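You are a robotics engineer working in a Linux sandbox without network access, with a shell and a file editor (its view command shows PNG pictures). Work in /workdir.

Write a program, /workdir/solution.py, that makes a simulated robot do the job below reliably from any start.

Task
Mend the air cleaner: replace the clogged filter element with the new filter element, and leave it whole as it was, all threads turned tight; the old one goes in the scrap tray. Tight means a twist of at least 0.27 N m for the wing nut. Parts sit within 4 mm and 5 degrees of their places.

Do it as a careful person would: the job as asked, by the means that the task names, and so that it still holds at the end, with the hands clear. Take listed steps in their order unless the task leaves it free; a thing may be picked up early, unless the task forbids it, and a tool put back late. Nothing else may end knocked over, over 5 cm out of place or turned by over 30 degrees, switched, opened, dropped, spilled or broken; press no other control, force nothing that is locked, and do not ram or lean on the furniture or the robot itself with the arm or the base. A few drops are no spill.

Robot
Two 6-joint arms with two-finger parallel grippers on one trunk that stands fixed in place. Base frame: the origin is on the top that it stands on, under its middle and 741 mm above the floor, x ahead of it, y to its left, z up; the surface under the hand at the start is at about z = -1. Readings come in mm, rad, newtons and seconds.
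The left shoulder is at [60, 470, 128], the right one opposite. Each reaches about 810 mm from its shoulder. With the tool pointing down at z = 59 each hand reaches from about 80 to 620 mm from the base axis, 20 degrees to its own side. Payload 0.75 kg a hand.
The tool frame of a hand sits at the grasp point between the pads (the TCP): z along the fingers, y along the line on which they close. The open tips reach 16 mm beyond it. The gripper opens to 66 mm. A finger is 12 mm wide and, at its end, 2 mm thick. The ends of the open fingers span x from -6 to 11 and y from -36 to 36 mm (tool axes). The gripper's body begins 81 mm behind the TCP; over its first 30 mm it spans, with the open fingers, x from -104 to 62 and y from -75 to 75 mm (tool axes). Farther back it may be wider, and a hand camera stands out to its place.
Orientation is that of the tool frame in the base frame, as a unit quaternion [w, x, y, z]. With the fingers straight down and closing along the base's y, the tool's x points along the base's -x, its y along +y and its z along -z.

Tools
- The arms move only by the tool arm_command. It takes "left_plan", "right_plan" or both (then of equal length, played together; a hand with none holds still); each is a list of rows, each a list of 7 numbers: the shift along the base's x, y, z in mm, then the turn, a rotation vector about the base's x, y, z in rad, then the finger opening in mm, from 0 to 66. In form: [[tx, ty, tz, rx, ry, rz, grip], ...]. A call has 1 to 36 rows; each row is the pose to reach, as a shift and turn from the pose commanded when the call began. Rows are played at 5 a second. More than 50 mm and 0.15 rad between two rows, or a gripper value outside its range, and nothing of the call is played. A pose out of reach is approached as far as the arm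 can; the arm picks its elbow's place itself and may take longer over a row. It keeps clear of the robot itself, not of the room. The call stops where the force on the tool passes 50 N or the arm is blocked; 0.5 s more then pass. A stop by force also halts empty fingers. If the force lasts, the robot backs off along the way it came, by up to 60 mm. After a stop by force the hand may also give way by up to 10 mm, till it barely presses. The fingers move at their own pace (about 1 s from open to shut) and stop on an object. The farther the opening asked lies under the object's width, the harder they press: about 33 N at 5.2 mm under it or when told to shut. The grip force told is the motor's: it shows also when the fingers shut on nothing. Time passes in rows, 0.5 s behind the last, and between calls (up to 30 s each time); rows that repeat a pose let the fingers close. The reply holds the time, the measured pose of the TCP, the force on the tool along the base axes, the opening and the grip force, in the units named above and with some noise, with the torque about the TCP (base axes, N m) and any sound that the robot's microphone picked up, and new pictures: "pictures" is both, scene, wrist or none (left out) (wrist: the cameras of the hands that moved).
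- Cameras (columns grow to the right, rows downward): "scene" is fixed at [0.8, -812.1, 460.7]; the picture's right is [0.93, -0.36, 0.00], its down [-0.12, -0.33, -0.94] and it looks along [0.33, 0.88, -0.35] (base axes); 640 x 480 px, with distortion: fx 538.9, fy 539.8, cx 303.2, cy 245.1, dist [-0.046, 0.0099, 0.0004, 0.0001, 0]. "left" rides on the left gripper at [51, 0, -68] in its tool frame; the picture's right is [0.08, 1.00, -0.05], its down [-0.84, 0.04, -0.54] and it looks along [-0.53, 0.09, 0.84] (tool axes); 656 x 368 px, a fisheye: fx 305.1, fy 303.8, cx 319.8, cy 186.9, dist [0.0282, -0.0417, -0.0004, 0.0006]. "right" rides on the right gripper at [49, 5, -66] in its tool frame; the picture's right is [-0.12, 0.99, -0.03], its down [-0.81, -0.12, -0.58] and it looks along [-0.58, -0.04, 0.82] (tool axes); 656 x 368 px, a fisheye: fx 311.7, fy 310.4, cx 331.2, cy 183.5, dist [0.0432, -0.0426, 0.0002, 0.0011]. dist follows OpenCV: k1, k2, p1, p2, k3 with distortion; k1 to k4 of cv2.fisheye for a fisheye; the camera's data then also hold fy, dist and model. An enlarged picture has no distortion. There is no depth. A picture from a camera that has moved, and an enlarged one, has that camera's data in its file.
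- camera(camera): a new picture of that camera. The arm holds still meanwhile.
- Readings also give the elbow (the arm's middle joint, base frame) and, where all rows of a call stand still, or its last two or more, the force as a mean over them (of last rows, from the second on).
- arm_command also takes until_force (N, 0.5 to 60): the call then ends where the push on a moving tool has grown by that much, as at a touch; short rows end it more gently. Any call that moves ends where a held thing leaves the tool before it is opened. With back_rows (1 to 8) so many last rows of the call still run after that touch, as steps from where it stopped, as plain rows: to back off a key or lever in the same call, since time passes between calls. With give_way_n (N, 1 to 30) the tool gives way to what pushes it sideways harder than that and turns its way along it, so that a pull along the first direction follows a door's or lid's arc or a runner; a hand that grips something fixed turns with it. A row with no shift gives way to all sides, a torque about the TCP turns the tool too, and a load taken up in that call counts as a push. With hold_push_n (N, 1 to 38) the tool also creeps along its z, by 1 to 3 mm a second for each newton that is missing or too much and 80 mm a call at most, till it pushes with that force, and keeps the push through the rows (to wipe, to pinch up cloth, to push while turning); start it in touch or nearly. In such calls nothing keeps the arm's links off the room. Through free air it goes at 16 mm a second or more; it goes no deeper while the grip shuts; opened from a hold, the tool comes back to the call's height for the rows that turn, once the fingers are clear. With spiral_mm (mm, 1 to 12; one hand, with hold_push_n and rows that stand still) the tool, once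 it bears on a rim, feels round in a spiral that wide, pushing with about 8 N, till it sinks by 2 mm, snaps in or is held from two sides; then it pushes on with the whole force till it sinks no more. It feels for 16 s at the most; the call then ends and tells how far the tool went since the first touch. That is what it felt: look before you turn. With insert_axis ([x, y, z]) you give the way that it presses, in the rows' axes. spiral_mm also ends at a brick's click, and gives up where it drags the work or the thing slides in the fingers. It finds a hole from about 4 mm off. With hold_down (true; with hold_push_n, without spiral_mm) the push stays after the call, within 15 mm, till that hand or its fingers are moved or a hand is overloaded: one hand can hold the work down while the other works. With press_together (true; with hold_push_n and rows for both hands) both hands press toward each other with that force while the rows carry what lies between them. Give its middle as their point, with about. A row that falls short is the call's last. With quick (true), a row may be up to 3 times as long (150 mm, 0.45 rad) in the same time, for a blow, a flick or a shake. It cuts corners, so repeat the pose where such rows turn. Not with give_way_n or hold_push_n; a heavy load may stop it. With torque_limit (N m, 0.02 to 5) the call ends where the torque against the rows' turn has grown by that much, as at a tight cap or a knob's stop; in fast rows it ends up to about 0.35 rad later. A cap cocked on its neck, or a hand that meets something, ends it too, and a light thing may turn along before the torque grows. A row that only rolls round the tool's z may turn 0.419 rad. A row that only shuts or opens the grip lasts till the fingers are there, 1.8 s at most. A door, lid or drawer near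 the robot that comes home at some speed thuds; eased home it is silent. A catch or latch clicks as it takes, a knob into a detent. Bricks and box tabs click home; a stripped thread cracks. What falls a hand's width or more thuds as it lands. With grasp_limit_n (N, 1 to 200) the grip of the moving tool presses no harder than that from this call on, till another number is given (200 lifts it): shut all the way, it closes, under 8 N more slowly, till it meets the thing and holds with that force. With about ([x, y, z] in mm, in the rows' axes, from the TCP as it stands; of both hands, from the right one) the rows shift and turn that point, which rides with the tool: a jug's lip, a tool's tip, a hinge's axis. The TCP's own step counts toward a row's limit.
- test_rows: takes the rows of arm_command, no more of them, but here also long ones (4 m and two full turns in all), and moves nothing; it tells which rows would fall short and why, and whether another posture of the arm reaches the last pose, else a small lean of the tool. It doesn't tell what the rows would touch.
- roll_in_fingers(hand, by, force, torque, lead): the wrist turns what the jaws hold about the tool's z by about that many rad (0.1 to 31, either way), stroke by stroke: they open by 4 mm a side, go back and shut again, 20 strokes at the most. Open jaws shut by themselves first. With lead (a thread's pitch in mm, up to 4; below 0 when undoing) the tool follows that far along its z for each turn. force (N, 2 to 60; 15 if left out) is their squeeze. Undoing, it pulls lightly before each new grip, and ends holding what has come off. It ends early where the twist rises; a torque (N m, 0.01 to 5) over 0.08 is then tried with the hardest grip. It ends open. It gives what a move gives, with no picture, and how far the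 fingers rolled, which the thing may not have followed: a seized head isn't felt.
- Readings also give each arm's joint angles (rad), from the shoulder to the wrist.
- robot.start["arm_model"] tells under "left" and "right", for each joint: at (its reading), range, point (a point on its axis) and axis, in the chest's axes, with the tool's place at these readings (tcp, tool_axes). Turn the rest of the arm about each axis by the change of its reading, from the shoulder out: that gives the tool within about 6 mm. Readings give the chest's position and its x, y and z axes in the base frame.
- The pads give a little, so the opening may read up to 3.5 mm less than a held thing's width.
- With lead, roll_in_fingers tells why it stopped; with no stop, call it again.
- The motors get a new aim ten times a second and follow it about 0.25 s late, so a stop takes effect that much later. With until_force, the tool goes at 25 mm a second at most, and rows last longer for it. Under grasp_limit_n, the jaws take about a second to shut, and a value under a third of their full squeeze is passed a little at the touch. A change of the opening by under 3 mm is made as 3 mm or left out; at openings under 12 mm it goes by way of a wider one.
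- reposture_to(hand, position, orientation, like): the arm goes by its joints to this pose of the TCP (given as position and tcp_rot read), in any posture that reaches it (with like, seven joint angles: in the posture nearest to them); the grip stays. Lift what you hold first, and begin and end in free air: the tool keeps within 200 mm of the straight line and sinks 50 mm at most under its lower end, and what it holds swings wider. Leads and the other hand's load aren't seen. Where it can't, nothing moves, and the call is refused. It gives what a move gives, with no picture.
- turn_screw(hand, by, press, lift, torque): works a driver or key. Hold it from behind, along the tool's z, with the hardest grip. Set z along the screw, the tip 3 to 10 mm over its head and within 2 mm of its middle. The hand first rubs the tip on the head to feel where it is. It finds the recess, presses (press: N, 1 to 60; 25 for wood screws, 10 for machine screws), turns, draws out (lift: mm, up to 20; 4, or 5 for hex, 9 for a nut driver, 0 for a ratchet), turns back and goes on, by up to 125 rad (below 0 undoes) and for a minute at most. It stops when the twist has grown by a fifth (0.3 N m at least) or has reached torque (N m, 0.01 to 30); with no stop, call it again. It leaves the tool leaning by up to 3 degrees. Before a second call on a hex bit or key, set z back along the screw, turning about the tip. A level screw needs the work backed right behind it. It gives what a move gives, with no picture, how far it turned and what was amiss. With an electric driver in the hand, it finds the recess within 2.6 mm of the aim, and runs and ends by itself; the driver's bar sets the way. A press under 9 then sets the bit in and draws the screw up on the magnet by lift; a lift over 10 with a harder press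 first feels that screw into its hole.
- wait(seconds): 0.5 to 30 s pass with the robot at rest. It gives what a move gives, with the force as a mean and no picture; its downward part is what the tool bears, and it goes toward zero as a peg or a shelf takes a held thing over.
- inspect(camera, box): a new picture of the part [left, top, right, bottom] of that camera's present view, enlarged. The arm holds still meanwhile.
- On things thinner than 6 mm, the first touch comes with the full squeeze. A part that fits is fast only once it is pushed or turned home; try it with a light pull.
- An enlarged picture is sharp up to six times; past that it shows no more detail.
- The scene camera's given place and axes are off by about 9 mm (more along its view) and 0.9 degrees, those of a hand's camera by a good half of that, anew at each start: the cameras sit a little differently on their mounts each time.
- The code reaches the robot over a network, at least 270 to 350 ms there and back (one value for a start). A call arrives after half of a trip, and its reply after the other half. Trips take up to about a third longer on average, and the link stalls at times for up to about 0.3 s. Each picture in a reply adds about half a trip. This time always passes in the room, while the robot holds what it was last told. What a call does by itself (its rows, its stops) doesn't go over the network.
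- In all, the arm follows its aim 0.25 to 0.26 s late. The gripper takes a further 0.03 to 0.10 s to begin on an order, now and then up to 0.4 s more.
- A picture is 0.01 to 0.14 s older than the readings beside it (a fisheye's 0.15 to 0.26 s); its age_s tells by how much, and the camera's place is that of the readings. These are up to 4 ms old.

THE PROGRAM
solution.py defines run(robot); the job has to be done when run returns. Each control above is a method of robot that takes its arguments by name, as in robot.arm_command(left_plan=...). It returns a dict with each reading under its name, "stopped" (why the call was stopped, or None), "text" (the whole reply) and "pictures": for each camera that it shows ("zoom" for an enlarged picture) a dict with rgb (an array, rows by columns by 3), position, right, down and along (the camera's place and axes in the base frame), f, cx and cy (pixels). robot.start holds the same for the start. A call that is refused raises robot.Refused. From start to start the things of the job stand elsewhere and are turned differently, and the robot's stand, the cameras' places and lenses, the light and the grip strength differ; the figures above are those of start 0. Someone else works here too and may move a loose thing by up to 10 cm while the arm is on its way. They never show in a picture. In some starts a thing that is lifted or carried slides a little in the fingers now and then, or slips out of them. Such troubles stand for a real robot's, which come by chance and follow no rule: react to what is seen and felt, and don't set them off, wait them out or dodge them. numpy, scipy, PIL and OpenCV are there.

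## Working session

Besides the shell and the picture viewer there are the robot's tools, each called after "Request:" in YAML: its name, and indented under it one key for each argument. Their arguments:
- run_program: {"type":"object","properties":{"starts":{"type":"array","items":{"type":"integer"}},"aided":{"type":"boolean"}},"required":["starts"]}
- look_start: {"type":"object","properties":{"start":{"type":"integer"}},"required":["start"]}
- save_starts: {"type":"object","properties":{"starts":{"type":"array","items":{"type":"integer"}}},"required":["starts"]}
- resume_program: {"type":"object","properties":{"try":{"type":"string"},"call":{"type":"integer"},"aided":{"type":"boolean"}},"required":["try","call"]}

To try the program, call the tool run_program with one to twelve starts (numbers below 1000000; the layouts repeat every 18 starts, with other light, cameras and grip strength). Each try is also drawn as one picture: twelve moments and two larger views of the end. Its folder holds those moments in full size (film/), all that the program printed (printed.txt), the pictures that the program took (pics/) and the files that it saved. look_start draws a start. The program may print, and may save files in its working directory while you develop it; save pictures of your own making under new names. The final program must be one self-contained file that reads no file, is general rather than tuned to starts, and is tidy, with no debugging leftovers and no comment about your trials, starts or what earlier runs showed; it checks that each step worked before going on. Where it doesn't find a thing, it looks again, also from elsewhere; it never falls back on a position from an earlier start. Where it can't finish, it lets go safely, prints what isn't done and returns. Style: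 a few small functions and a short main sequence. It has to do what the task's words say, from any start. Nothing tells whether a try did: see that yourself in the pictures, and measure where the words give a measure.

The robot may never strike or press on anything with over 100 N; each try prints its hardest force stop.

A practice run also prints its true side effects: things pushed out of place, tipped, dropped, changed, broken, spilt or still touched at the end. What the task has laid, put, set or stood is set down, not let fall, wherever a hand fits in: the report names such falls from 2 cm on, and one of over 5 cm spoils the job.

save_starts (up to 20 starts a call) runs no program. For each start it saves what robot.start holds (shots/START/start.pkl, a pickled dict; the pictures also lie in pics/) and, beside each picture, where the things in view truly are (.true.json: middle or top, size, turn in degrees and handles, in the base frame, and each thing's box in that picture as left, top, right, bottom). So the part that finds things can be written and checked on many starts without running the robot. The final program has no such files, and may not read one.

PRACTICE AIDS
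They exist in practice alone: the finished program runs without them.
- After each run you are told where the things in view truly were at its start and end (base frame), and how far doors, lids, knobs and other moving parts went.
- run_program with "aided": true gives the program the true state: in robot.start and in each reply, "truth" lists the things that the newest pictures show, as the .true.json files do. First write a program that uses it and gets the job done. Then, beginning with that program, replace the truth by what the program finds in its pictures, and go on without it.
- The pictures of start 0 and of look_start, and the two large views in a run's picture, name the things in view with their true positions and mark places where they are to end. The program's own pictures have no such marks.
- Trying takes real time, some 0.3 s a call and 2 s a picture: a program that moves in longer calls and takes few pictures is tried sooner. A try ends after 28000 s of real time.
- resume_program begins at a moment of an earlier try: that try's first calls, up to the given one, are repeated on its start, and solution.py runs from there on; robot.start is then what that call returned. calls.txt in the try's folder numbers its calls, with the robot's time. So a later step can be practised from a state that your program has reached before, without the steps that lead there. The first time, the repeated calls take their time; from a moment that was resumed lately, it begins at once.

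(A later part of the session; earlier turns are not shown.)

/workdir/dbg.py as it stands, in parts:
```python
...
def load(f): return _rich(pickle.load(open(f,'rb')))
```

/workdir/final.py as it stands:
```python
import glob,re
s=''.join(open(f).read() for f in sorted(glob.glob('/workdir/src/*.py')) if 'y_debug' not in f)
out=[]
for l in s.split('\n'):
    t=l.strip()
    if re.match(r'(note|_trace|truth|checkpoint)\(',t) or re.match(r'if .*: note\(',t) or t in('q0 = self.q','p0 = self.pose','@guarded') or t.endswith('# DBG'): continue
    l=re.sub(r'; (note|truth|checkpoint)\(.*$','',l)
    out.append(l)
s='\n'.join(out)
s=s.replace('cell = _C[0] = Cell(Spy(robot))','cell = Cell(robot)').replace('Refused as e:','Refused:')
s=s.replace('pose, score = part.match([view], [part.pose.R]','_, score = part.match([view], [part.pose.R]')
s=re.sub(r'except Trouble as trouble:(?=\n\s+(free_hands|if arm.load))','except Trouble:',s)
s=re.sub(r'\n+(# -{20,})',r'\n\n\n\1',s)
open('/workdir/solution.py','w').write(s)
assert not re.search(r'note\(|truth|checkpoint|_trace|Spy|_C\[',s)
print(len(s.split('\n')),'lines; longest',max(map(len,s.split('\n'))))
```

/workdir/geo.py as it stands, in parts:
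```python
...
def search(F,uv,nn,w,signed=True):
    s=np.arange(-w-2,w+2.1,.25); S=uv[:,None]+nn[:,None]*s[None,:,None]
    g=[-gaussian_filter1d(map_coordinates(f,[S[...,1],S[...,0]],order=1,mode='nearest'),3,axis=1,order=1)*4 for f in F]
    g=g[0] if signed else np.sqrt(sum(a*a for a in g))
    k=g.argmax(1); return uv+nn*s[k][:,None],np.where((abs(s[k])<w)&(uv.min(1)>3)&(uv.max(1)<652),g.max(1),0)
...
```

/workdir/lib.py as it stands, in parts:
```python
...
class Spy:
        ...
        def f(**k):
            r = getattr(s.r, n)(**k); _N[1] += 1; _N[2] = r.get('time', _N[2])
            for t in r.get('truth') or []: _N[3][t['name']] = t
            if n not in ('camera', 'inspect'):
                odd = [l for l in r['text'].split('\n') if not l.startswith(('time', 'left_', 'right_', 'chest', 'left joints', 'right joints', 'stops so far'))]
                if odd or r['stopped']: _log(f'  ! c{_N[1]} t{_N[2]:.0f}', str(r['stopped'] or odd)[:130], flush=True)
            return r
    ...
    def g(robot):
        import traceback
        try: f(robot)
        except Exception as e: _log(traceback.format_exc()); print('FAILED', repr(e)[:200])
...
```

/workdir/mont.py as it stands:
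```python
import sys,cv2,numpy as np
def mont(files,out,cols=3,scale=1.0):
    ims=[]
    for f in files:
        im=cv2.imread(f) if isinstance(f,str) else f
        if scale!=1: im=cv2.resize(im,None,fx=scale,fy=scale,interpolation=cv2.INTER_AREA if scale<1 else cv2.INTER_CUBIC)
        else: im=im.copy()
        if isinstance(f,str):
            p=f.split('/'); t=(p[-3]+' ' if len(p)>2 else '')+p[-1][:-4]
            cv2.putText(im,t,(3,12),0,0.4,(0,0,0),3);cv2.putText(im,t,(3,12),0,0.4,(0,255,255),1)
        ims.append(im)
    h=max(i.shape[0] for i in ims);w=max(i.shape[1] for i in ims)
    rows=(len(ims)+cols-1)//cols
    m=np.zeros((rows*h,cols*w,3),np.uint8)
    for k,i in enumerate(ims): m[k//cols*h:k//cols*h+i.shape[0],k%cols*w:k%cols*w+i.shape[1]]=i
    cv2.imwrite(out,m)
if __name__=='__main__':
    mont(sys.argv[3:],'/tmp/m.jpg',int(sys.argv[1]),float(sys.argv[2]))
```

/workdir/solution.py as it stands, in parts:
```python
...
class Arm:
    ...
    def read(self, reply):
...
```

View /tmp/m.jpg

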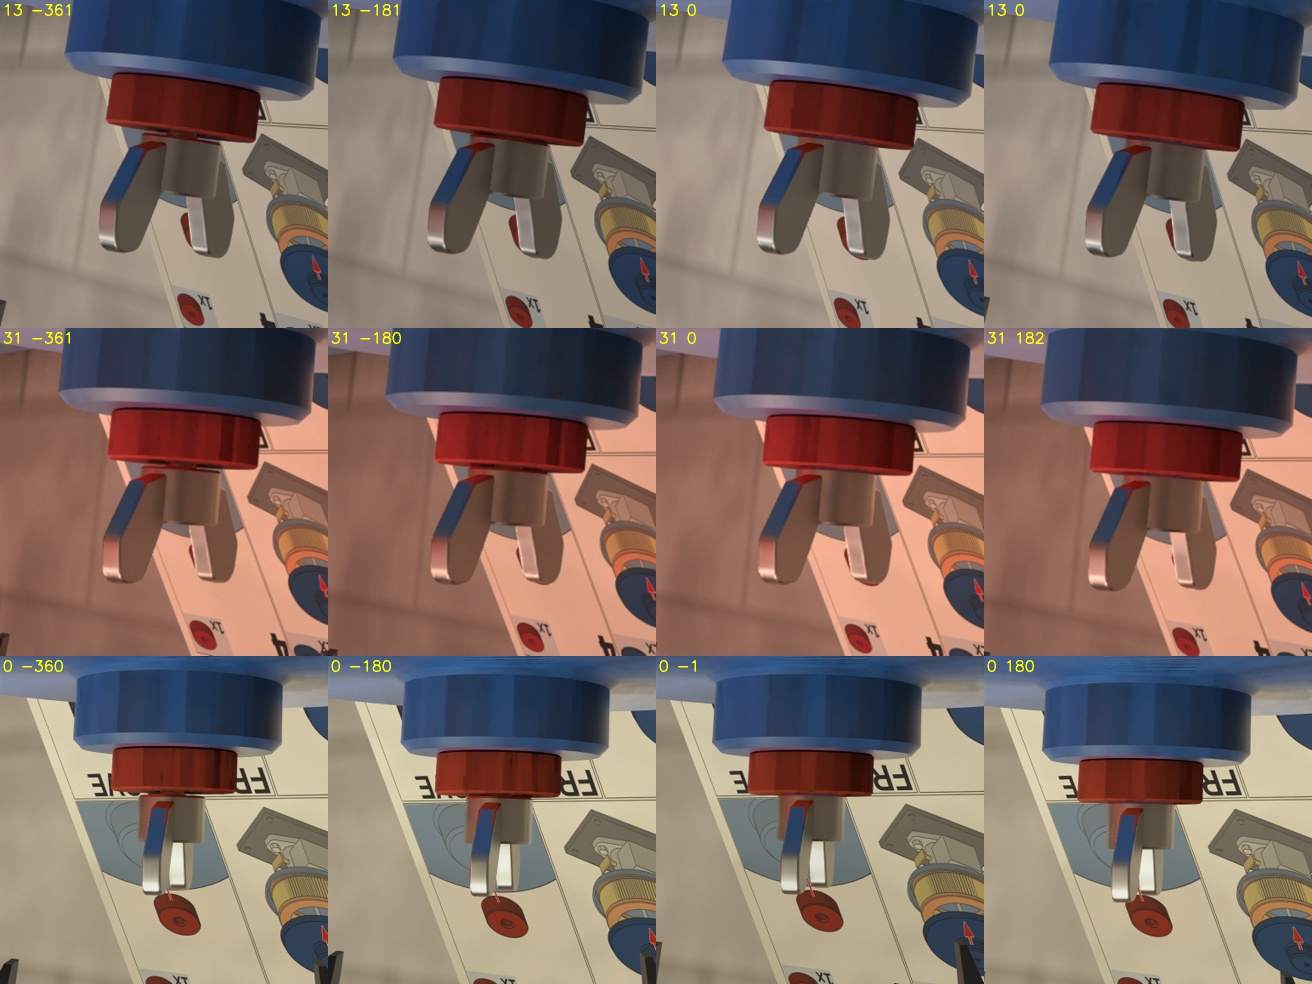

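```bash
cd /workdir && cat > side.py <<'E'
import pickle,cv2,numpy as np
R={'13':dict(nut=(190,370,480,540),wash=(200,190,290,275),lid=(115,70,200,150),bg=(470,330,640,600)),
   '31':dict(nut=(190,370,480,540),wash=(200,200,285,285),lid=(105,90,205,170),bg=(480,330,640,600)),
   '49':dict(nut=(190,370,480,540),wash=(200,200,285,285),lid=(105,90,205,170),bg=(480,330,640,600)),
   '0':dict(nut=(280,330,380,480),wash=(425,240,490,285),lid=(135,130,215,200),bg=(480,330,640,560))}
def reg(a,b,box):
    l,t,r,u=box; g=lambda i:cv2.GaussianBlur(cv2.cvtColor(i,cv2.COLOR_RGB2GRAY).astype(np.float32),(0,0),1.2)
    A,B=g(a),g(b); T=A[t:u,l:r]
    m=cv2.matchTemplate(B[t-25:u+25,l-12:r+12],T,cv2.TM_CCOEFF_NORMED); y,x=np.unravel_index(m.argmax(),m.shape)
    d=np.array([x-12,y-25],float); gx,gy=cv2.Sobel(T,-1,1,0)/8,cv2.Sobel(T,-1,0,1)/8
    for _ in range(25):
        W=cv2.warpAffine(B,np.float32([[1,0,l+d[0]],[0,1,t+d[1]]]),T.shape[::-1],flags=cv2.INTER_CUBIC|cv2.WARP_INVERSE_MAP)
        e=(T-W).ravel(); w=1/(1+(e/3)**2); J=np.c_[gx.ravel(),gy.ravel(),np.ones(e.size)]
        d+=np.linalg.lstsq(J*w[:,None],e*w,rcond=None)[0][:2]
    return d[1]
for r in R:
    S=pickle.load(open(f'runs/036_start{r}/side.pkl','rb')); k=245/S[0][1][0]['f']; print('start',r)
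    for i,j in ((1,7),(2,8),(3,9),(4,10),(5,11),(6,12),(7,13),(8,14),(9,15),(10,16),(13,17)):
        if abs(S[j][0]-S[i][0]-180)>8: continue
        d={n:k*reg(S[i][1][0]['rgb'],S[j][1][0]['rgb'],b) for n,b in R[r].items()}
        print(f"  {S[i][0]:5.0f}->{S[j][0]:4.0f} nut-lid {d['nut']-d['lid']:.3f} washer-lid {d['wash']-d['lid']:.3f} lid {d['lid']:.3f} bg {d['bg']:.3f}")
E
python3 side.py
```

```text
start 13
   -361->-181 nut-lid -0.584 washer-lid 0.016 lid 0.784 bg 0.476
   -315->-135 nut-lid -0.364 washer-lid -0.031 lid 0.798 bg 0.447
   -270-> -90 nut-lid -0.325 washer-lid -0.032 lid 0.746 bg 0.421
   -226-> -46 nut-lid -0.460 washer-lid -0.020 lid 0.704 bg 0.408
   -210-> -31 nut-lid -0.324 washer-lid -0.038 lid 0.710 bg 0.396
   -195-> -17 nut-lid -0.306 washer-lid -0.017 lid 0.661 bg 0.402
   -181->   0 nut-lid -0.510 washer-lid -0.055 lid 0.699 bg 0.395
start 31
   -361->-180 nut-lid -0.573 washer-lid -0.018 lid 0.785 bg 0.457
   -315->-136 nut-lid -0.378 washer-lid -0.071 lid 0.795 bg 0.440
   -270-> -90 nut-lid -0.380 washer-lid -0.051 lid 0.767 bg 0.429
   -226-> -46 nut-lid -0.346 washer-lid -0.044 lid 0.751 bg 0.419
   -210-> -30 nut-lid -0.552 washer-lid 0.003 lid 0.517 bg 0.265
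   -195-> -16 nut-lid -0.661 washer-lid -0.045 lid 0.567 bg 0.259
   -180->   0 nut-lid -0.595 washer-lid -0.103 lid 0.590 bg 0.277
   -136->  47 nut-lid -0.432 washer-lid -0.082 lid 0.784 bg 0.398
    -90->  89 nut-lid -0.366 washer-lid -0.041 lid 0.903 bg 0.485
    -46-> 136 nut-lid -0.500 washer-lid -0.101 lid 1.116 bg 0.579
      0-> 182 nut-lid -0.135 washer-lid -0.040 lid 1.318 bg 0.766
start 49
   -361->-180 nut-lid -0.355 washer-lid -0.057 lid 0.788 bg 0.447
   -315->-135 nut-lid -0.573 washer-lid -0.062 lid 0.776 bg 0.427
   -272-> -90 nut-lid -0.585 washer-lid -0.030 lid 0.731 bg 0.426
   -225-> -45 nut-lid -0.335 washer-lid -0.093 lid 0.732 bg 0.411
   -210-> -30 nut-lid -0.324 washer-lid -0.047 lid 0.710 bg 0.402
   -196-> -15 nut-lid -0.338 washer-lid 0.037 lid 0.606 bg 0.397
   -180->  -1 nut-lid -0.529 washer-lid -0.076 lid 0.674 bg 0.388
   -135->  43 nut-lid -0.337 washer-lid -0.083 lid 0.754 bg 0.429
    -90->  90 nut-lid -0.316 washer-lid -0.068 lid 0.890 bg 0.524
    -45-> 134 nut-lid -0.467 washer-lid -0.069 lid 1.129 bg 0.680
     -1-> 173 nut-lid -0.592 washer-lid -0.075 lid 1.366 bg 0.803
start 0
   -360->-180 nut-lid -0.536 washer-lid -0.323 lid 0.836 bg 0.520
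   -315->-136 nut-lid -1.087 washer-lid -1.244 lid -0.002 bg -0.882
   -271-> -90 nut-lid -1.251 washer-lid -1.210 lid -0.009 bg -1.187
   -225-> -46 nut-lid -1.252 washer-lid -1.449 lid 0.274 bg -0.837
   -210-> -30 nut-lid -1.148 washer-lid -1.221 lid 0.026 bg -0.804
   -196-> -17 nut-lid -2.009 washer-lid -2.199 lid 0.996 bg -0.813
   -180->  -1 nut-lid -0.855 washer-lid -1.239 lid 0.005 bg -0.838
   -136->  45 nut-lid -0.371 washer-lid -0.363 lid 0.974 bg 0.621
    -90->  95 nut-lid -0.449 washer-lid -0.431 lid 1.178 bg 0.732
    -46-> 136 nut-lid -0.590 washer-lid -0.598 lid 1.511 bg 0.926
     -1-> 180 nut-lid -0.063 washer-lid -0.669 lid 1.749 bg 1.093
```

```bash
cd /workdir && python3 - <<'E'
import pickle,cv2,numpy as np
from mont import mont
ims=[]
for r,(x,y) in (('31',(250,230)),('49',(250,230))):
    S=pickle.load(open(f'runs/036_start{r}/side.pkl','rb'))
    for i in (1,7,13,17):
        im=cv2.resize(S[i][1][0]['rgb'][130:450,190:470,::-1],None,fx=1.15,fy=1.15,interpolation=cv2.INTER_CUBIC); cv2.putText(im,f'{r} {S[i][0]:.0f}',(5,20),0,.7,(0,255,255),2); ims.append(im)
mont(ims,'/tmp/m.jpg',4,1)
E
```

```text
(no output)
```

View /tmp/m.jpg

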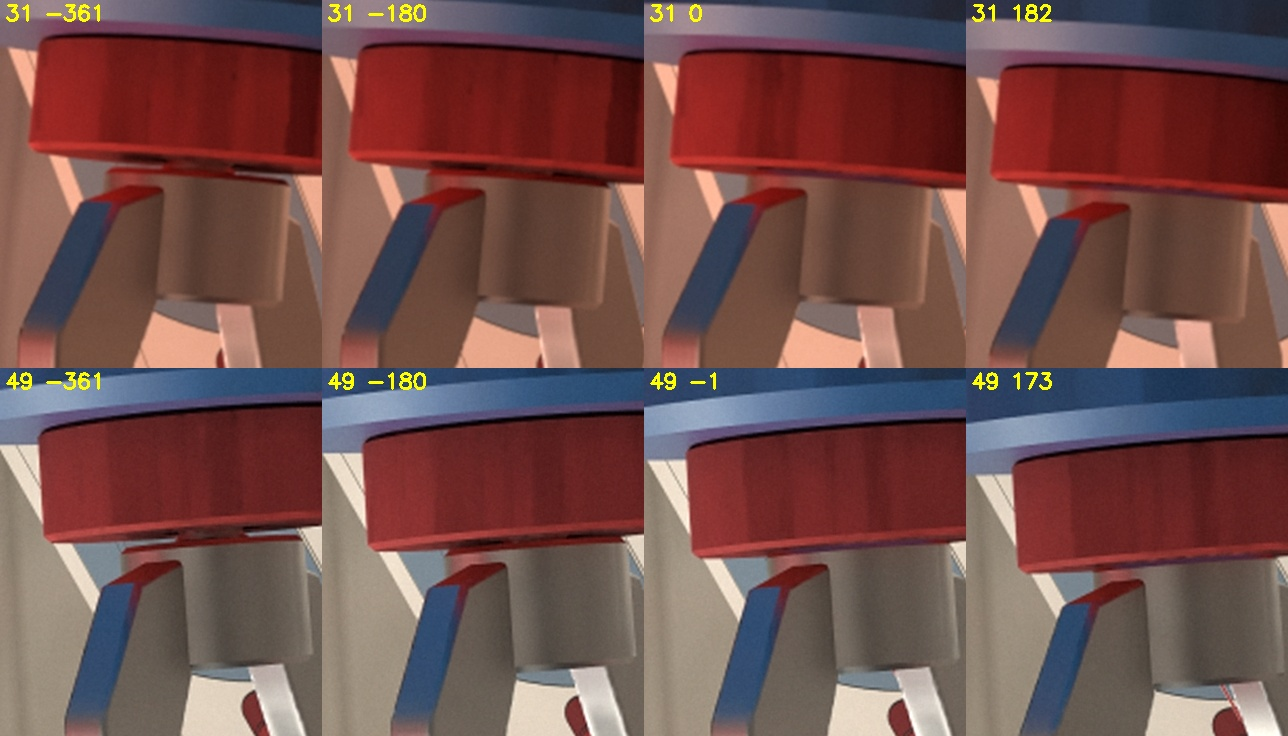

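```bash
cd /workdir && cat > side2.py <<'E'
import pickle,cv2,numpy as np
from scipy.ndimage import gaussian_filter1d as g1
def edge(im,x0,x1,y0,y1,f):
    ys=[]
    for x in range(x0,x1):
        p=f(im[y0:y1,x-1:x+2].astype(float).mean(1)); d=g1(p,1.5,order=1); i=d[3:-3].argmax()+3
        w=np.maximum(d[i-3:i+4]-0.4*d[i],0); ys.append(y0+i+(w*np.arange(-3,4)).sum()/w.sum())
    return np.mean(ys)
red=lambda c:c[:,0]-c[:,1]
B={'13':(305,318,385,398),'31':(305,318,388,402),'49':(322,335,420,428)}
for r,(a,b,c,d) in B.items():
    S=pickle.load(open(f'runs/036_start{r}/side.pkl','rb')); k=240/S[0][1][0]['f']; print('start',r)
    for i in (1,7,13,17):
        out=[]
        for s in S[i][1]:
            im=s['rgb']
            wb=edge(im,320,400,135,230,red)
            wt=edge(im,262,275,int(wb)+85,int(wb)+135,lambda c:c[:,1])
            root=edge(im,a,b,int(wb)+115,int(wb)+165,lambda c:-red(c)*(np.arange(len(c))>-1))
            top=edge(im,c,d,int(wb)+200,int(wb)+255,lambda c:c.sum(1))
            out.append(f'root {k*(root-wb):.3f} hubtop {k*(top-wb):.3f} washer {k*(wt-wb):.3f} wb {wb:.1f}')
        print(f'{S[i][0]:5.0f}',' | '.join(out))
E
python3 side2.py; for r in 31 49; do grep -E "STROKE|truth wing" runs/036_start$r/log.txt | tail -32 | awk '/STROKE/{s=$NF} /truth/{printf "%s:%s%s%s ",s,$6,$11,$12}' | tr -d '[]' | sed 's/\.0//g'; echo; done
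```

```text
start 13
 -361 root 13.570 hubtop 23.219 washer 9.683 wb 158.0 | root 13.568 hubtop 23.221 washer 9.685 wb 158.1
 -181 root 13.047 hubtop 22.620 washer 9.645 wb 166.1 | root 13.048 hubtop 22.620 washer 9.649 wb 166.1
    0 root 12.635 hubtop 22.075 washer 9.594 wb 172.6 | root 12.632 hubtop 22.075 washer 9.589 wb 172.6
    0 root 12.563 hubtop 22.022 washer 9.520 wb 177.8 | root 12.531 hubtop 21.991 washer 9.487 wb 178.1
start 31
 -361 root 13.436 hubtop 22.399 washer 10.016 wb 166.5 | root 13.434 hubtop 22.400 washer 10.019 wb 166.5
 -180 root 12.906 hubtop 21.837 washer 10.010 wb 174.1 | root 12.893 hubtop 21.820 washer 9.990 wb 174.3
    0 root 12.329 hubtop 21.244 washer 9.900 wb 180.0 | root 12.323 hubtop 21.241 washer 9.904 wb 180.0
  182 root 12.520 hubtop 21.316 washer 9.958 wb 191.9 | root 12.538 hubtop 21.336 washer 9.981 wb 191.8
start 49
 -361 root 14.029 hubtop 21.505 washer 11.104 wb 168.5 | root 13.997 hubtop 21.470 washer 11.070 wb 168.9
 -180 root 13.616 hubtop 20.914 washer 11.037 wb 176.5 | root 13.614 hubtop 20.916 washer 11.028 wb 176.5
   -1 root 13.079 hubtop 20.425 washer 10.998 wb 182.8 | root 13.069 hubtop 20.411 washer 10.985 wb 182.9
  173 root 12.688 hubtop 20.367 washer 10.923 wb 196.6 | root 12.680 hubtop 20.358 washer 10.909 wb 196.7
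:158148,169 8@-226:158147,169 6@-210:158147,169 7@-195:158147,169 3@-180:158147,169 6@-136:158147,169 10@-91:158147,169 9@-46:158147,168 9@-30:158147,168 10@-16:158147,168 7@0:158147,168 81@44:158147,168 65@89:158147,168 153@135:157147,168 153@135:157147,168 199@162:157147,168 153@180:157147,168 
5@-196:158147,169 10@-180:158147,169 8@-135:158147,169 6@-90:158147,169 9@-45:158147,168 8@-30:158147,168 9@-16:158147,168 21@-1:158147,168 16@43:158147,168 175@89:158147,168 177@113:158147,168 141@133:158147,168 205@141:158147,168 190@147:158147,168 204@154:158147,168 176@171:157147,168 
```

```bash
cd /workdir; for d in runs/036_*; do echo $d; grep " gripped" $d/log.txt | awk '{printf "%s/%s/%s ",$5,$7,$8}' | cut -c1-700; echo; grep -E "TROUBLE|passed its" $d/log.txt | cut -c1-130; done; cmp main_full.py src/z_main.py; python3 final.py && python3 -c "import solution" && python3 -m pyflakes solution.py 2>&1 | head
```

```text
runs/036_start0
12.0/0/2.36 12.0/0/2.23 12.0/0/2.36 12.0/0/1.19 12.0/0/2.83 12.0/0/1.69 12.0/0/1.08 11.9/0/2.05 11.9/0/2.83 12.0/0/3.27 12.0/0/0.57 11.9/0/0.36 12.0/0/1.6 11.9/0/2.66 12.0/0/0.46 12.0/0/3.83 12.0/0/0.49 12.0/0/2.91 12.0/0/2.49 12.0/0/1.75 12.0/0/3.32 12.0/1.2/3.0 11.9/1.2/5.98 12.0/0/0.59 11.9/0/2.09 12.0/0/1.36 12.0/0/0.57 12.0/0/4.69 11.9/0/1.75 11.9/0/1.82 12.0/0/2.64 12.0/0/2.57 12.0/0/1.29 11.9/0/4.09 12.0/0/4.71 12.0/0/2.58 

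runs/036_start13
13.7/0/3.33 13.7/0/3.1 13.7/0/4.62 13.7/0/3.42 13.7/0/4.32 13.7/0/3.59 13.7/0/3.71 13.7/0/3.62 13.7/0/5.88 13.7/0/4.81 13.7/0/1.99 13.7/0/5.63 13.7/0/4.4 13.7/0/3.51 13.7/0/3.4 13.7/0/3.01 13.7/0/3.74 13.7/0/1.98 13.7/0/3.4 13.7/0/3.61 13.7/0/1.93 13.7/0/2.93 13.7/0/2.35 13.7/0/2.26 13.7/0/2.49 13.7/0/3.72 13.7/0/2.7 13.7/0/3.45 13.7/0/3.65 13.7/0/3.97 13.7/0/2.87 13.7/0/2.88 13.7/0/1.57 13.7/0/4.67 13.7/0/2.07 13.7/0/2.37 13.7/0/2.27 13.7/0/2.46 13.7/0/2.46 13.7/0/2.87 13.7/0/2.56 13.7/0/3.38 13.7/0/2.37 13.7/0/1.87 13.7/0/2.77 

  ! c665 t1110 stopped in row 2 (right hand): the force on the tool passed its limit at 50 N (the readings are from after the stop
runs/036_start31
13.7/0/1.55 13.7/0/3.32 13.7/0/3.53 13.7/0/3.87 13.7/0/3.15 13.7/0/2.84 13.7/0/3.95 13.7/0/3.06 13.7/0/3.95 13.7/0/3.45 13.7/0/3.04 13.7/0/5.14 13.7/0/4.44 13.7/0/4.25 13.7/0/4.54 13.7/0/3.64 13.7/0/2.21 13.7/0/3.72 13.7/0/3.55 13.7/0/3.96 13.7/0/4.48 13.7/0/4.09 13.7/0/3.79 13.7/0/3.81 13.7/0/1.64 13.7/0/3.25 13.7/0/4.19 13.7/0/3.07 13.7/0/4.19 13.7/0/1.51 13.7/0/1.94 13.7/0/4.26 13.7/0/3.77 13.7/0/3.11 

runs/036_start49
13.7/0/2.28 13.7/0/3.08 13.7/0/3.07 13.7/0/3.15 13.7/0/2.97 13.7/0/4.06 13.7/0/3.27 13.7/0/3.69 13.7/0/4.18 13.7/0/4.89 13.7/0/5.27 13.7/0/4.09 13.7/0/4.07 13.7/0/3.39 13.7/0/3.58 13.7/0/3.57 13.7/0/4.23 13.7/0/2.35 13.7/0/2.57 13.7/0/2.98 13.7/0/4.83 13.7/0/3.41 13.7/0/2.23 13.7/0/2.74 13.7/0/3.47 13.7/0/3.07 13.7/0/2.73 13.7/0/3.13 13.7/0/2.65 13.7/0/3.86 13.7/0/3.36 13.7/0/2.17 13.7/0/4.72 13.7/0/4.53 13.7/0/2.93 13.7/0/3.04 13.7/0/4.45 

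#99 c354 t669 TROUBLE the new element is no longer where it was
1515 lines; longest 119
python3.13: No module named pyflakes
```

```bash
cd /workdir && wc -l final_v2.py solution.py && python3 - <<'E'
import ast,re
s=open('solution.py').read(); t=ast.parse(s)
names=[n.name for n in ast.walk(t) if isinstance(n,(ast.FunctionDef,ast.ClassDef))]+[x.id for n in t.body if isinstance(n,ast.Assign) for g in n.targets for x in ast.walk(g) if isinstance(x,ast.Name)]
print('unused top',[n for n in names if len(re.findall(r'\b'+n+r'\b',s))<2 and not n.startswith('__')])
for f in ast.walk(t):
    if isinstance(f,ast.FunctionDef):
        st={x.id for x in ast.walk(f) if isinstance(x,ast.Name) and isinstance(x.ctx,ast.Store)}|{a.arg for a in f.args.args}|{h.name for h in ast.walk(f) if isinstance(h,ast.ExceptHandler) and h.name}
        ld={x.id for x in ast.walk(f) if isinstance(x,ast.Name) and isinstance(x.ctx,ast.Load)}
        if st-ld-{'_','self'}: print(f.name,st-ld-{'_','self'})
print([l for l in s.split('\n') if re.search(r'open\(|pickle|print\(|os\.',l)])
E
grep -n "#" solution.py | grep -v -- "-----" | cut -c1-150; diff <(cat final_v2.py) solution.py | head -120
```

```text
  1489 final_v2.py
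  1514 solution.py
  3003 total
unused top []
best_poses {'score'}
on_table {'arm'}
['        print(f"Stopped: {trouble}. Not done: {\', \'.join(left) or \'the whole job\'}.")', '        print(f"The hands are not clear: {trouble}.")']
381:FULL_REACH = 700  # from the shoulder, with the hand leaning out
383:TIPS = np.array([TIP_X, 0, TIP_Z])  # middle of the finger tips in the tool frame
442:        self.load = None  # the part in the fingers
443:        self.grasped = self.held = None  # its pose in the tool frame: when it was taken, and as last seen
638:# Design units. Heights on the cleaner count from the top of its lid; circles are (radius, height).
644:TRAY_HEIGHT = 32  # mm
659:        self.waist = scale * waist  # the height at which it is widest
660:        self.fallen = [(tilt, scale * lift) for tilt, lift in fallen]  # other ways to lie, tipped about its x
663:        self.fell = False  # whether it slipped out of the fingers and has not been taken up since
793:        self.top = None  # where the top of the seated lid is
794:        self.tray = None  # the middle of the tray's rim
796:        self.open_table = None  # the places on the table that a hand can get at
797:        self.clutter = KDTree([[0, 0]])  # where things that are no part of the job stand
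973:IMPOSSIBLE = 100  # the cost of a pose that is out of reach or blocked
1329:TIGHT = 1.05  # N m as read; well over the 0.27 asked for, since the reading includes friction
1330:ROUND_WINGS = 60  # opening at which the fingers pass round the wings
521c521,522
<         self.lag = (self.q - rows[-1]) * whole
---
>         self.lag = self.q - rows[-1] if whole else slack(self.q).mean(0)
>         self.adrift |= not whole
527a529,530
>         if not whole:
>             self.anchor()
583a587,590
>     def shut_on(self, width):
>         """Close the fingers gently, then squeeze; False as soon as what they meet has not about that width."""
>         return all(0.7 * width < self.set_grip(0, grasp_limit_n=force) < 1.2 * width + 4 for force in (7, 200))
> 
858c865
< def sight_cleaner(cell, arm):
---
> def sight_cleaner(cell, arm, extra_roll):
865c872
<         arm.move(arm.aimed(guess.p, back, lean, roll * arm.side, sway), 66)
---
>         arm.move(arm.aimed(guess.p, back, lean, (roll + extra_roll) * arm.side, sway), 66)
879,880c886,888
<     """The middle of the finger tips in the camera's frame."""
<     for _ in range(3):
---
>     """The middle of the finger tips in the camera's frame, seen against a plainer ground if need be."""
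>     sights = []
>     for _ in range(4):
886,887c894,896
<         if fit.match > 0.6:
<             return (views[0].pose.inverse() @ fit.pose)(TIPS)
---
>         sights.append((fit.match, (views[0].pose.inverse() @ fit.pose)(TIPS)))
>         if fit.match > 0.8:
>             break
889c898
<     raise Trouble("the fingers could not be measured")
---
>     return max(sights, key=lambda sight: sight[0])[1]
892,893c901,902
< def calibrate(cell):
<     """Find the joints' offsets, the cameras' mounts and the cleaner's place and size together."""
---
> def calibrate(cell, extra_roll):
>     """Find the joints' offsets, the cameras' mounts and the cleaner's place and size; False if the views disagree."""
897c906
<         data.append((arm, sight_cleaner(cell, arm), sight_fingers(arm)))
---
>         data.append((arm, sight_cleaner(cell, arm, extra_roll), sight_fingers(arm)))
910a920,921
>     if misses(x).std() > 1.4:
>         return False
913a925
>     return True
1005c1017,1018
<     """The easiest pose of the tool that has the part at the pose, turned by any of the yaws."""
---
>     """The easiest pose of the tool that has the part on the pose's axis, with the hand at any of the yaws."""
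>     held = held @ Pose(R=rot_z(bearing(held.R[1]) - np.pi / 2))
1015,1016c1028,1029
< def plan_grasp(cell, arm, part, goal):
<     """The most upright pose of the tool on the part that also serves at the goal."""
---
> def plan_grasp(cell, arm, part, goal, best_lean):
>     """The tool's pose on the part that also serves at the goal, as near to the best lean as can be."""
1020c1033
<     for lean in [*np.arange(0, 0.75, 0.05), *np.arange(-0.1, -0.6, -0.1)]:
---
>     for lean in best_lean + np.r_[0:0.75:0.05, -0.1:-0.6:-0.1]:
1132c1145
<     if not 0.7 * width < arm.set_grip(0, grasp_limit_n=200) < 1.2 * width + 3:
---
>     if not arm.shut_on(width):
1137c1150
< def take(cell, arm, part, goal):
---
> def take(cell, arm, part, goal, lean=0.0):
1139c1152
<     tool = plan_grasp(cell, arm, part, goal)
---
>     tool = plan_grasp(cell, arm, part, goal, lean)
1323c1336
<     return Pose(foot, arm.aimed(foot, 0, lean, roll).R @ DOWN) @ held.inverse()
---
>     return arm.aimed(foot, 0, lean, roll) @ Pose(-held.p)
1346,1348c1359,1364
<     arm.settle(tool, ROUND_WINGS, step=6, point=PADS, flat=1.3, height=1.6)
<     arm.set_grip(0, grasp_limit_n=200)
<     return foot, roll
---
>     for rise in (0, 1.2, 2.4):
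>         arm.settle(tool.raised(rise), ROUND_WINGS, step=6, point=PADS, flat=1.3, height=1.6)
>         if arm.shut_on(nut.width) or arm.opening < nut.width:
>             break
>         arm.set_grip(ROUND_WINGS)
>     return foot + UP * rise, roll
1402a1419,1427
> def starting_lean(cell, arm):
>     """The lean of a grasp that lets the arm hold the nut upright on the stud as a stroke begins."""
>     return arm.least_lean(cell.on_axis(STUD_TIP), 18, 0.5) / np.cos(END_ROLL)
> 
> 
> def take_nut(cell, arm, nut, goal):
>     take(cell, arm, nut, goal, starting_lean(cell, arm))
> 
> 
1406c1431
<     if arm.held.tilt < np.pi - 0.17:
---
>     if length(arm.held.R[:, 2] - usual_hold(nut, starting_lean(cell, arm)).R[:, 2]) > 0.07:
1408,1409c1433
<     arm.grasped = arm.held = arm.held @ Pose(R=rot_z(np.pi * (arm.held.R[0, 0] > 0)))
<     for tool in offers(cell, arm, [bearing(cell.top - arm.shoulder) + END_ROLL - 0.3]):
---
>     for tool in islice(offers(cell, arm, [bearing(cell.top - arm.shoulder) + END_ROLL]), 2):
1411c1435
<         roll_nut(cell, arm, foot, 0.3 - END_ROLL, END_ROLL - 0.3, arm.held)
---
>         roll_nut(cell, arm, foot, -END_ROLL, END_ROLL - 0.3, arm.held)
1420c1444
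```

```bash
cd /workdir && grep -n "def best_poses" -A26 src/b_see.py | cut -c1-150
```

```text
227:def best_poses(views, outlines, turns, places, count=1):
228-    """The turns, each at its best place, where the outlines run along edges best, with their scores."""
229-    scores = np.zeros((len(turns), len(places)))
230-    for view in views:
231-        for score, axes in zip(scores, turns):
232-            facing = [o.facing(view, Pose(places.mean(0), axes)) for o in outlines]
233-            points = np.vstack([o.points[keep] for o, keep in zip(outlines, facing)]) @ axes.T
234-            along = np.vstack([o.along[keep] for o, keep in zip(outlines, facing)]) @ axes.T
235-            middle = places.mean(0) + points
236-            normal = unit(view.project(middle + 0.01 * along) - view.project(middle)) @ [1j, -1]
237-            pixels = view.project(places[:, None] + points)
238-            shown = view.shows(pixels)
239-            agreement = (view.sample("grain", pixels) * normal.conj() ** 2).real * shown
240-            score += agreement.sum(1) / np.maximum(shown.sum(1), len(points) / 2)
241-    return [(Pose(places[scores[i].argmax()], turns[i]), scores[i].max() / len(views))
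242-            for i in np.argsort(-scores.max(1))[:count]]
243-
244-
245-def evidence(views, feature, level, points):
246-    """For each point, from 1 where the views show the feature to -1 where they don't; 0 if unseen."""
247-    votes, seen = 0, 0
248-    for view in views:
249-        pixels = view.project(points)
250-        known = view.shows(pixels)
251-        votes += known * np.clip((view.sample(feature, pixels) - level) / 0.04, -1, 1)
252-        seen += known
253-    return votes / np.maximum(seen, 1)
```

```bash
cd /workdir && python3 final.py && cp solution.py final_v3.py && ls -d runs/03[6-9]* | tr '\n' ' '
```

```text
1515 lines; longest 119
runs/036_start0 runs/036_start13 runs/036_start31 runs/036_start49 
```

Request:
run_program:
  starts: [112,113,114,115,116,117,118,119,120,121,122,123]

```text
start 112: the program ran to its end; ended at 1490 s after 802 calls; force stops 0; side effects: none; picture: runs/037_start112/film.png
truly, at the start (base frame, mm): new filter element middle [282.0, -337.0, 18.0], turned -145.0 degrees; air cleaner lid middle [338.0, -73.0, 131.0], turned -95.0 degrees; sealing washer middle [338.0, -73.0, 151.0], turned -95.0 degrees; wing nut middle [338.0, -73.0, 167.0], turned -95.0 degrees; clogged filter element middle [338.0, -73.0, 102.0], turned -95.0 degrees; scrap top [319.0, 241.0, -1.0], turned -92.0 degrees; air cleaner leaflet middle [595.0, -199.0, 131.0], turned -95.0 degrees; scrap tray middle [319.0, 241.0, 10.0], turned -92.0 degrees
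truly, at the end (base frame, mm): new filter element middle [337.0, -72.0, 102.0], turned -127.0 degrees; air cleaner lid middle [338.0, -73.0, 131.0], turned -165.0 degrees; sealing washer middle [337.0, -73.0, 151.0], turned -80.0 degrees; wing nut middle [338.0, -73.0, 167.0], turned -12.0 degrees; clogged filter element middle [324.0, 245.0, 21.0], turned -32.0 degrees; scrap top [319.0, 241.0, -1.0], turned -92.0 degrees; scrap tray middle [319.0, 241.0, 10.0], turned -92.0 degrees

start 113: the program ran to its end; ended at 1446 s after 822 calls; force stops 0; side effects: none; picture: runs/037_start113/film.png
truly, at the start (base frame, mm): new filter element middle [361.0, -309.0, 15.0], turned -83.0 degrees; air cleaner lid middle [399.0, 26.0, 120.0], turned -94.0 degrees; sealing washer middle [399.0, 26.0, 138.0], turned -94.0 degrees; wing nut middle [399.0, 26.0, 153.0], turned -112.0 degrees; clogged filter element middle [399.0, 26.0, 92.0], turned -94.0 degrees; scrap top [387.0, 379.0, -2.0], turned -90.0 degrees; scrap tray middle [387.0, 379.0, 11.0], turned -90.0 degrees; air cleaner leaflet middle [641.0, -74.0, 125.0], turned -84.0 degrees
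truly, at the end (base frame, mm): new filter element middle [399.0, 26.0, 92.0], turned -12.0 degrees; air cleaner lid middle [400.0, 25.0, 120.0], turned -93.0 degrees; sealing washer middle [400.0, 26.0, 138.0], turned -86.0 degrees; wing nut middle [399.0, 26.0, 152.0], turned -48.0 degrees; clogged filter element middle [395.0, 383.0, 19.0], turned 5.0 degrees; scrap top [387.0, 379.0, -2.0], turned -90.0 degrees; scrap tray middle [387.0, 379.0, 11.0], turned -90.0 degrees

start 114: the program ran to its end; ended at 1713 s after 980 calls; force stops 0; side effects: none; picture: runs/037_start114/film.png
truly, at the start (base frame, mm): new filter element middle [313.0, -379.0, 15.0], turned -151.0 degrees; air cleaner lid middle [351.0, 28.0, 112.0], turned -95.0 degrees; sealing washer middle [351.0, 28.0, 129.0], turned -95.0 degrees; wing nut middle [351.0, 28.0, 143.0], turned 126.0 degrees; clogged filter element middle [351.0, 28.0, 87.0], turned -95.0 degrees; scrap top [340.0, 348.0, -1.0], turned -99.0 degrees; scrap tray middle [340.0, 348.0, 12.0], turned -99.0 degrees; air cleaner leaflet middle [616.0, -149.0, 120.0], turned -88.0 degrees
truly, at the end (base frame, mm): new filter element middle [350.0, 28.0, 87.0], turned -38.0 degrees; air cleaner lid middle [352.0, 28.0, 112.0], turned -94.0 degrees; sealing washer middle [350.0, 28.0, 129.0], turned -149.0 degrees; wing nut middle [351.0, 28.0, 143.0], turned 73.0 degrees; clogged filter element middle [347.0, 345.0, 19.0], turned -34.0 degrees; scrap top [341.0, 347.0, -1.0], turned -99.0 degrees; scrap tray middle [341.0, 347.0, 12.0], turned -99.0 degrees

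start 115: the program ran to its end; ended at 1644 s after 910 calls; force stops 1, the hardest at 50 N; side effects: none; picture: runs/037_start115/film.png
truly, at the start (base frame, mm): new filter element middle [373.0, -368.0, 22.0], turned -1.0 degrees; air cleaner lid middle [384.0, -88.0, 135.0], turned -91.0 degrees; sealing washer middle [384.0, -88.0, 154.0], turned -91.0 degrees; wing nut middle [384.0, -88.0, 170.0], turned 16.0 degrees; clogged filter element middle [384.0, -88.0, 105.0], turned -91.0 degrees; scrap top [372.0, 229.0, 4.0], turned -97.0 degrees; scrap tray middle [372.0, 229.0, 15.0], turned -97.0 degrees
truly, at the end (base frame, mm): new filter element middle [384.0, -89.0, 105.0], turned -2.0 degrees; air cleaner lid middle [385.0, -87.0, 134.0], turned 19.0 degrees; sealing washer middle [384.0, -88.0, 154.0], turned -169.0 degrees; wing nut middle [384.0, -88.0, 169.0], turned -128.0 degrees; clogged filter element middle [378.0, 233.0, 26.0], turned -39.0 degrees; scrap top [372.0, 229.0, 4.0], turned -97.0 degrees; scrap tray middle [372.0, 229.0, 15.0], turned -97.0 degrees

start 116: the program ran to its end; ended at 1650 s after 905 calls; force stops 0; side effects: none; picture: runs/037_start116/film.png
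truly, at the start (base frame, mm): new filter element middle [293.0, -240.0, 17.0], turned -176.0 degrees; air cleaner lid middle [318.0, 5.0, 120.0], turned -97.0 degrees; sealing washer middle [318.0, 5.0, 137.0], turned -97.0 degrees; wing nut middle [318.0, 5.0, 152.0], turned -97.0 degrees; clogged filter element middle [318.0, 5.0, 93.0], turned -97.0 degrees; scrap top [337.0, 314.0, 1.0], turned -103.0 degrees; scrap tray middle [337.0, 314.0, 14.0], turned -103.0 degrees; air cleaner leaflet middle [616.0, -152.0, 138.0], turned -98.0 degrees
truly, at the end (base frame, mm): new filter element middle [318.0, 6.0, 93.0], turned -123.0 degrees; air cleaner lid middle [319.0, 4.0, 120.0], turned -103.0 degrees; sealing washer middle [318.0, 5.0, 137.0], turned -95.0 degrees; wing nut middle [318.0, 5.0, 152.0], turned -26.0 degrees; clogged filter element middle [343.0, 315.0, 21.0], turned -39.0 degrees; scrap top [337.0, 314.0, 1.0], turned -103.0 degrees; scrap tray middle [337.0, 314.0, 14.0], turned -103.0 degrees

start 117: the program ran to its end; ended at 1511 s after 857 calls; force stops 0; side effects: none; picture: runs/037_start117/film.png
truly, at the start (base frame, mm): new filter element middle [359.0, -443.0, 22.0], turned -131.0 degrees; air cleaner lid middle [359.0, 12.0, 134.0], turned -78.0 degrees; sealing washer middle [359.0, 12.0, 153.0], turned -78.0 degrees; wing nut middle [359.0, 12.0, 169.0], turned -78.0 degrees; clogged filter element middle [359.0, 12.0, 105.0], turned -78.0 degrees; scrap top [274.0, 328.0, 4.0], turned -81.0 degrees; scrap tray middle [274.0, 328.0, 16.0], turned -81.0 degrees
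truly, at the end (base frame, mm): new filter element middle [359.0, 13.0, 105.0], turned -30.0 degrees; air cleaner lid middle [360.0, 13.0, 134.0], turned -80.0 degrees; sealing washer middle [360.0, 13.0, 153.0], turned -115.0 degrees; wing nut middle [359.0, 12.0, 169.0], turned -86.0 degrees; clogged filter element middle [279.0, 330.0, 26.0], turned -18.0 degrees; scrap top [274.0, 328.0, 4.0], turned -81.0 degrees; scrap tray middle [274.0, 328.0, 16.0], turned -81.0 degrees

start 118: the program ran to its end; ended at 1476 s after 824 calls; force stops 0; side effects: none; picture: runs/037_start118/film.png
truly, at the start (base frame, mm): new filter element middle [227.0, -280.0, 20.0], turned -167.0 degrees; air cleaner lid middle [277.0, -77.0, 129.0], turned -83.0 degrees; sealing washer middle [277.0, -77.0, 148.0], turned -83.0 degrees; wing nut middle [277.0, -77.0, 164.0], turned 50.0 degrees; clogged filter element middle [277.0, -77.0, 101.0], turned -83.0 degrees; scrap top [214.0, 250.0, 2.0], turned -84.0 degrees; air cleaner leaflet middle [535.0, -262.0, 133.0], turned -87.0 degrees; scrap tray middle [214.0, 250.0, 15.0], turned -84.0 degrees
truly, at the end (base frame, mm): new filter element middle [277.0, -76.0, 101.0], turned -166.0 degrees; air cleaner lid middle [277.0, -77.0, 129.0], turned -93.0 degrees; sealing washer middle [278.0, -77.0, 148.0], turned -67.0 degrees; wing nut middle [277.0, -77.0, 163.0], turned -14.0 degrees; clogged filter element middle [213.0, 241.0, 24.0], turned -131.0 degrees; scrap top [214.0, 250.0, 2.0], turned -84.0 degrees; scrap tray middle [214.0, 250.0, 15.0], turned -84.0 degrees; air cleaner leaflet middle [535.0, -262.0, 133.0], turned -87.0 degrees

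start 119: the program ran to its end; ended at 1691 s after 959 calls; force stops 0; side effects: none; picture: runs/037_start119/film.png
truly, at the start (base frame, mm): new filter element middle [235.0, -315.0, 13.0], turned 39.0 degrees; air cleaner lid middle [313.0, 20.0, 121.0], turned -95.0 degrees; sealing washer middle [313.0, 20.0, 140.0], turned -95.0 degrees; wing nut middle [313.0, 20.0, 155.0], turned -95.0 degrees; clogged filter element middle [313.0, 20.0, 93.0], turned -95.0 degrees; scrap top [327.0, 346.0, -5.0], turned -84.0 degrees; scrap tray middle [327.0, 346.0, 6.0], turned -84.0 degrees; air cleaner leaflet middle [571.0, -217.0, 124.0], turned -94.0 degrees
truly, at the end (base frame, mm): new filter element middle [313.0, 20.0, 93.0], turned 73.0 degrees; air cleaner lid middle [313.0, 19.0, 121.0], turned -98.0 degrees; sealing washer middle [313.0, 20.0, 140.0], turned -96.0 degrees; wing nut middle [313.0, 20.0, 155.0], turned -105.0 degrees; clogged filter element middle [331.0, 350.0, 16.0], turned -57.0 degrees; scrap top [327.0, 346.0, -5.0], turned -84.0 degrees; scrap tray middle [327.0, 346.0, 6.0], turned -84.0 degrees

start 120: the program ran to its end; ended at 1558 s after 843 calls; force stops 0; side effects: none; picture: runs/037_start120/film.png
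truly, at the start (base frame, mm): new filter element middle [324.0, -290.0, 17.0], turned 177.0 degrees; air cleaner lid middle [296.0, -101.0, 115.0], turned -97.0 degrees; sealing washer middle [296.0, -101.0, 132.0], turned -97.0 degrees; wing nut middle [296.0, -101.0, 146.0], turned -97.0 degrees; clogged filter element middle [296.0, -101.0, 89.0], turned -97.0 degrees; scrap top [314.0, 219.0, 1.0], turned -102.0 degrees; air cleaner leaflet middle [519.0, -423.0, 127.0], turned -109.0 degrees; scrap tray middle [314.0, 219.0, 12.0], turned -102.0 degrees
truly, at the end (base frame, mm): new filter element middle [297.0, -100.0, 89.0], turned -124.0 degrees; air cleaner lid middle [296.0, -100.0, 115.0], turned -137.0 degrees; sealing washer middle [296.0, -101.0, 132.0], turned -87.0 degrees; wing nut middle [296.0, -101.0, 146.0], turned -161.0 degrees; clogged filter element middle [320.0, 217.0, 21.0], turned -36.0 degrees; scrap top [314.0, 219.0, 1.0], turned -102.0 degrees; scrap tray middle [314.0, 219.0, 12.0], turned -102.0 degrees; air cleaner leaflet middle [519.0, -423.0, 127.0], turned -109.0 degrees

start 121: the program ran to its end; ended at 1521 s after 908 calls; force stops 0; side effects: none; picture: runs/037_start121/film.png
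truly, at the start (base frame, mm): new filter element middle [291.0, 293.0, 13.0], turned -26.0 degrees; air cleaner lid middle [271.0, -45.0, 123.0], turned -101.0 degrees; sealing washer middle [271.0, -45.0, 142.0], turned -101.0 degrees; wing nut middle [271.0, -45.0, 158.0], turned -101.0 degrees; clogged filter element middle [271.0, -45.0, 94.0], turned -101.0 degrees; scrap top [155.0, -241.0, -6.0], turned -94.0 degrees; air cleaner leaflet middle [500.0, -346.0, 129.0], turned -100.0 degrees; scrap tray middle [155.0, -241.0, 6.0], turned -94.0 degrees
truly, at the end (base frame, mm): new filter element middle [270.0, -45.0, 94.0], turned -129.0 degrees; air cleaner lid middle [270.0, -44.0, 123.0], turned -100.0 degrees; sealing washer middle [271.0, -44.0, 142.0], turned -100.0 degrees; wing nut middle [271.0, -45.0, 157.0], turned 157.0 degrees; clogged filter element middle [160.0, -241.0, 16.0], turned -90.0 degrees; scrap top [155.0, -241.0, -6.0], turned -94.0 degrees; scrap tray middle [155.0, -241.0, 6.0], turned -94.0 degrees; air cleaner leaflet middle [500.0, -346.0, 129.0], turned -100.0 degrees

start 122: the program ran to its end; ended at 1460 s after 839 calls; force stops 0; side effects: none; picture: runs/037_start122/film.png
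truly, at the start (base frame, mm): new filter element middle [333.0, -396.0, 17.0], turned -103.0 degrees; air cleaner lid middle [384.0, -79.0, 130.0], turned -90.0 degrees; sealing washer middle [384.0, -79.0, 149.0], turned -90.0 degrees; wing nut middle [384.0, -79.0, 165.0], turned -90.0 degrees; clogged filter element middle [384.0, -79.0, 101.0], turned -90.0 degrees; scrap top [363.0, 249.0, -1.0], turned -83.0 degrees; scrap tray middle [363.0, 249.0, 10.0], turned -83.0 degrees; air cleaner leaflet middle [654.0, -264.0, 118.0], turned -111.0 degrees
truly, at the end (base frame, mm): new filter element middle [385.0, -79.0, 101.0], turned -56.0 degrees; air cleaner lid middle [384.0, -79.0, 130.0], turned -151.0 degrees; sealing washer middle [385.0, -78.0, 149.0], turned -15.0 degrees; wing nut middle [384.0, -79.0, 165.0], turned -21.0 degrees; clogged filter element middle [370.0, 252.0, 21.0], turned -40.0 degrees; scrap top [364.0, 248.0, -1.0], turned -83.0 degrees; scrap tray middle [364.0, 248.0, 10.0], turned -83.0 degrees

start 123: the program ran to its end; ended at 1591 s after 882 calls; force stops 0; side effects: none; picture: runs/037_start123/film.png
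truly, at the start (base frame, mm): new filter element middle [136.0, -234.0, 16.0], turned 109.0 degrees; air cleaner lid middle [255.0, -48.0, 124.0], turned -87.0 degrees; sealing washer middle [255.0, -48.0, 142.0], turned -87.0 degrees; wing nut middle [255.0, -48.0, 157.0], turned -87.0 degrees; clogged filter element middle [255.0, -48.0, 96.0], turned -87.0 degrees; scrap top [229.0, 266.0, -1.0], turned -100.0 degrees; scrap tray middle [229.0, 266.0, 11.0], turned -100.0 degrees; air cleaner leaflet middle [488.0, -353.0, 132.0], turned -93.0 degrees
truly, at the end (base frame, mm): new filter element middle [254.0, -47.0, 96.0], turned 88.0 degrees; air cleaner lid middle [255.0, -47.0, 124.0], turned -90.0 degrees; sealing washer middle [255.0, -47.0, 142.0], turned -91.0 degrees; wing nut middle [255.0, -48.0, 157.0], turned -93.0 degrees; clogged filter element middle [235.0, 269.0, 20.0], turned -7.0 degrees; scrap top [229.0, 266.0, -1.0], turned -100.0 degrees; scrap tray middle [229.0, 266.0, 11.0], turned -100.0 degrees; air cleaner leaflet middle [488.0, -353.0, 132.0], turned -93.0 degrees
```

```bash
cd /workdir; wc -c runs/037_*/printed.txt | tail -13; cmp solution.py final_v3.py; python3 mont.py 4 0.5 $(ls runs/037_*/film/11_*.png)
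```

```text
0 runs/037_start112/printed.txt
0 runs/037_start113/printed.txt
0 runs/037_start114/printed.txt
0 runs/037_start115/printed.txt
0 runs/037_start116/printed.txt
0 runs/037_start117/printed.txt
0 runs/037_start118/printed.txt
0 runs/037_start119/printed.txt
0 runs/037_start120/printed.txt
0 runs/037_start121/printed.txt
0 runs/037_start122/printed.txt
0 runs/037_start123/printed.txt
0 total
```

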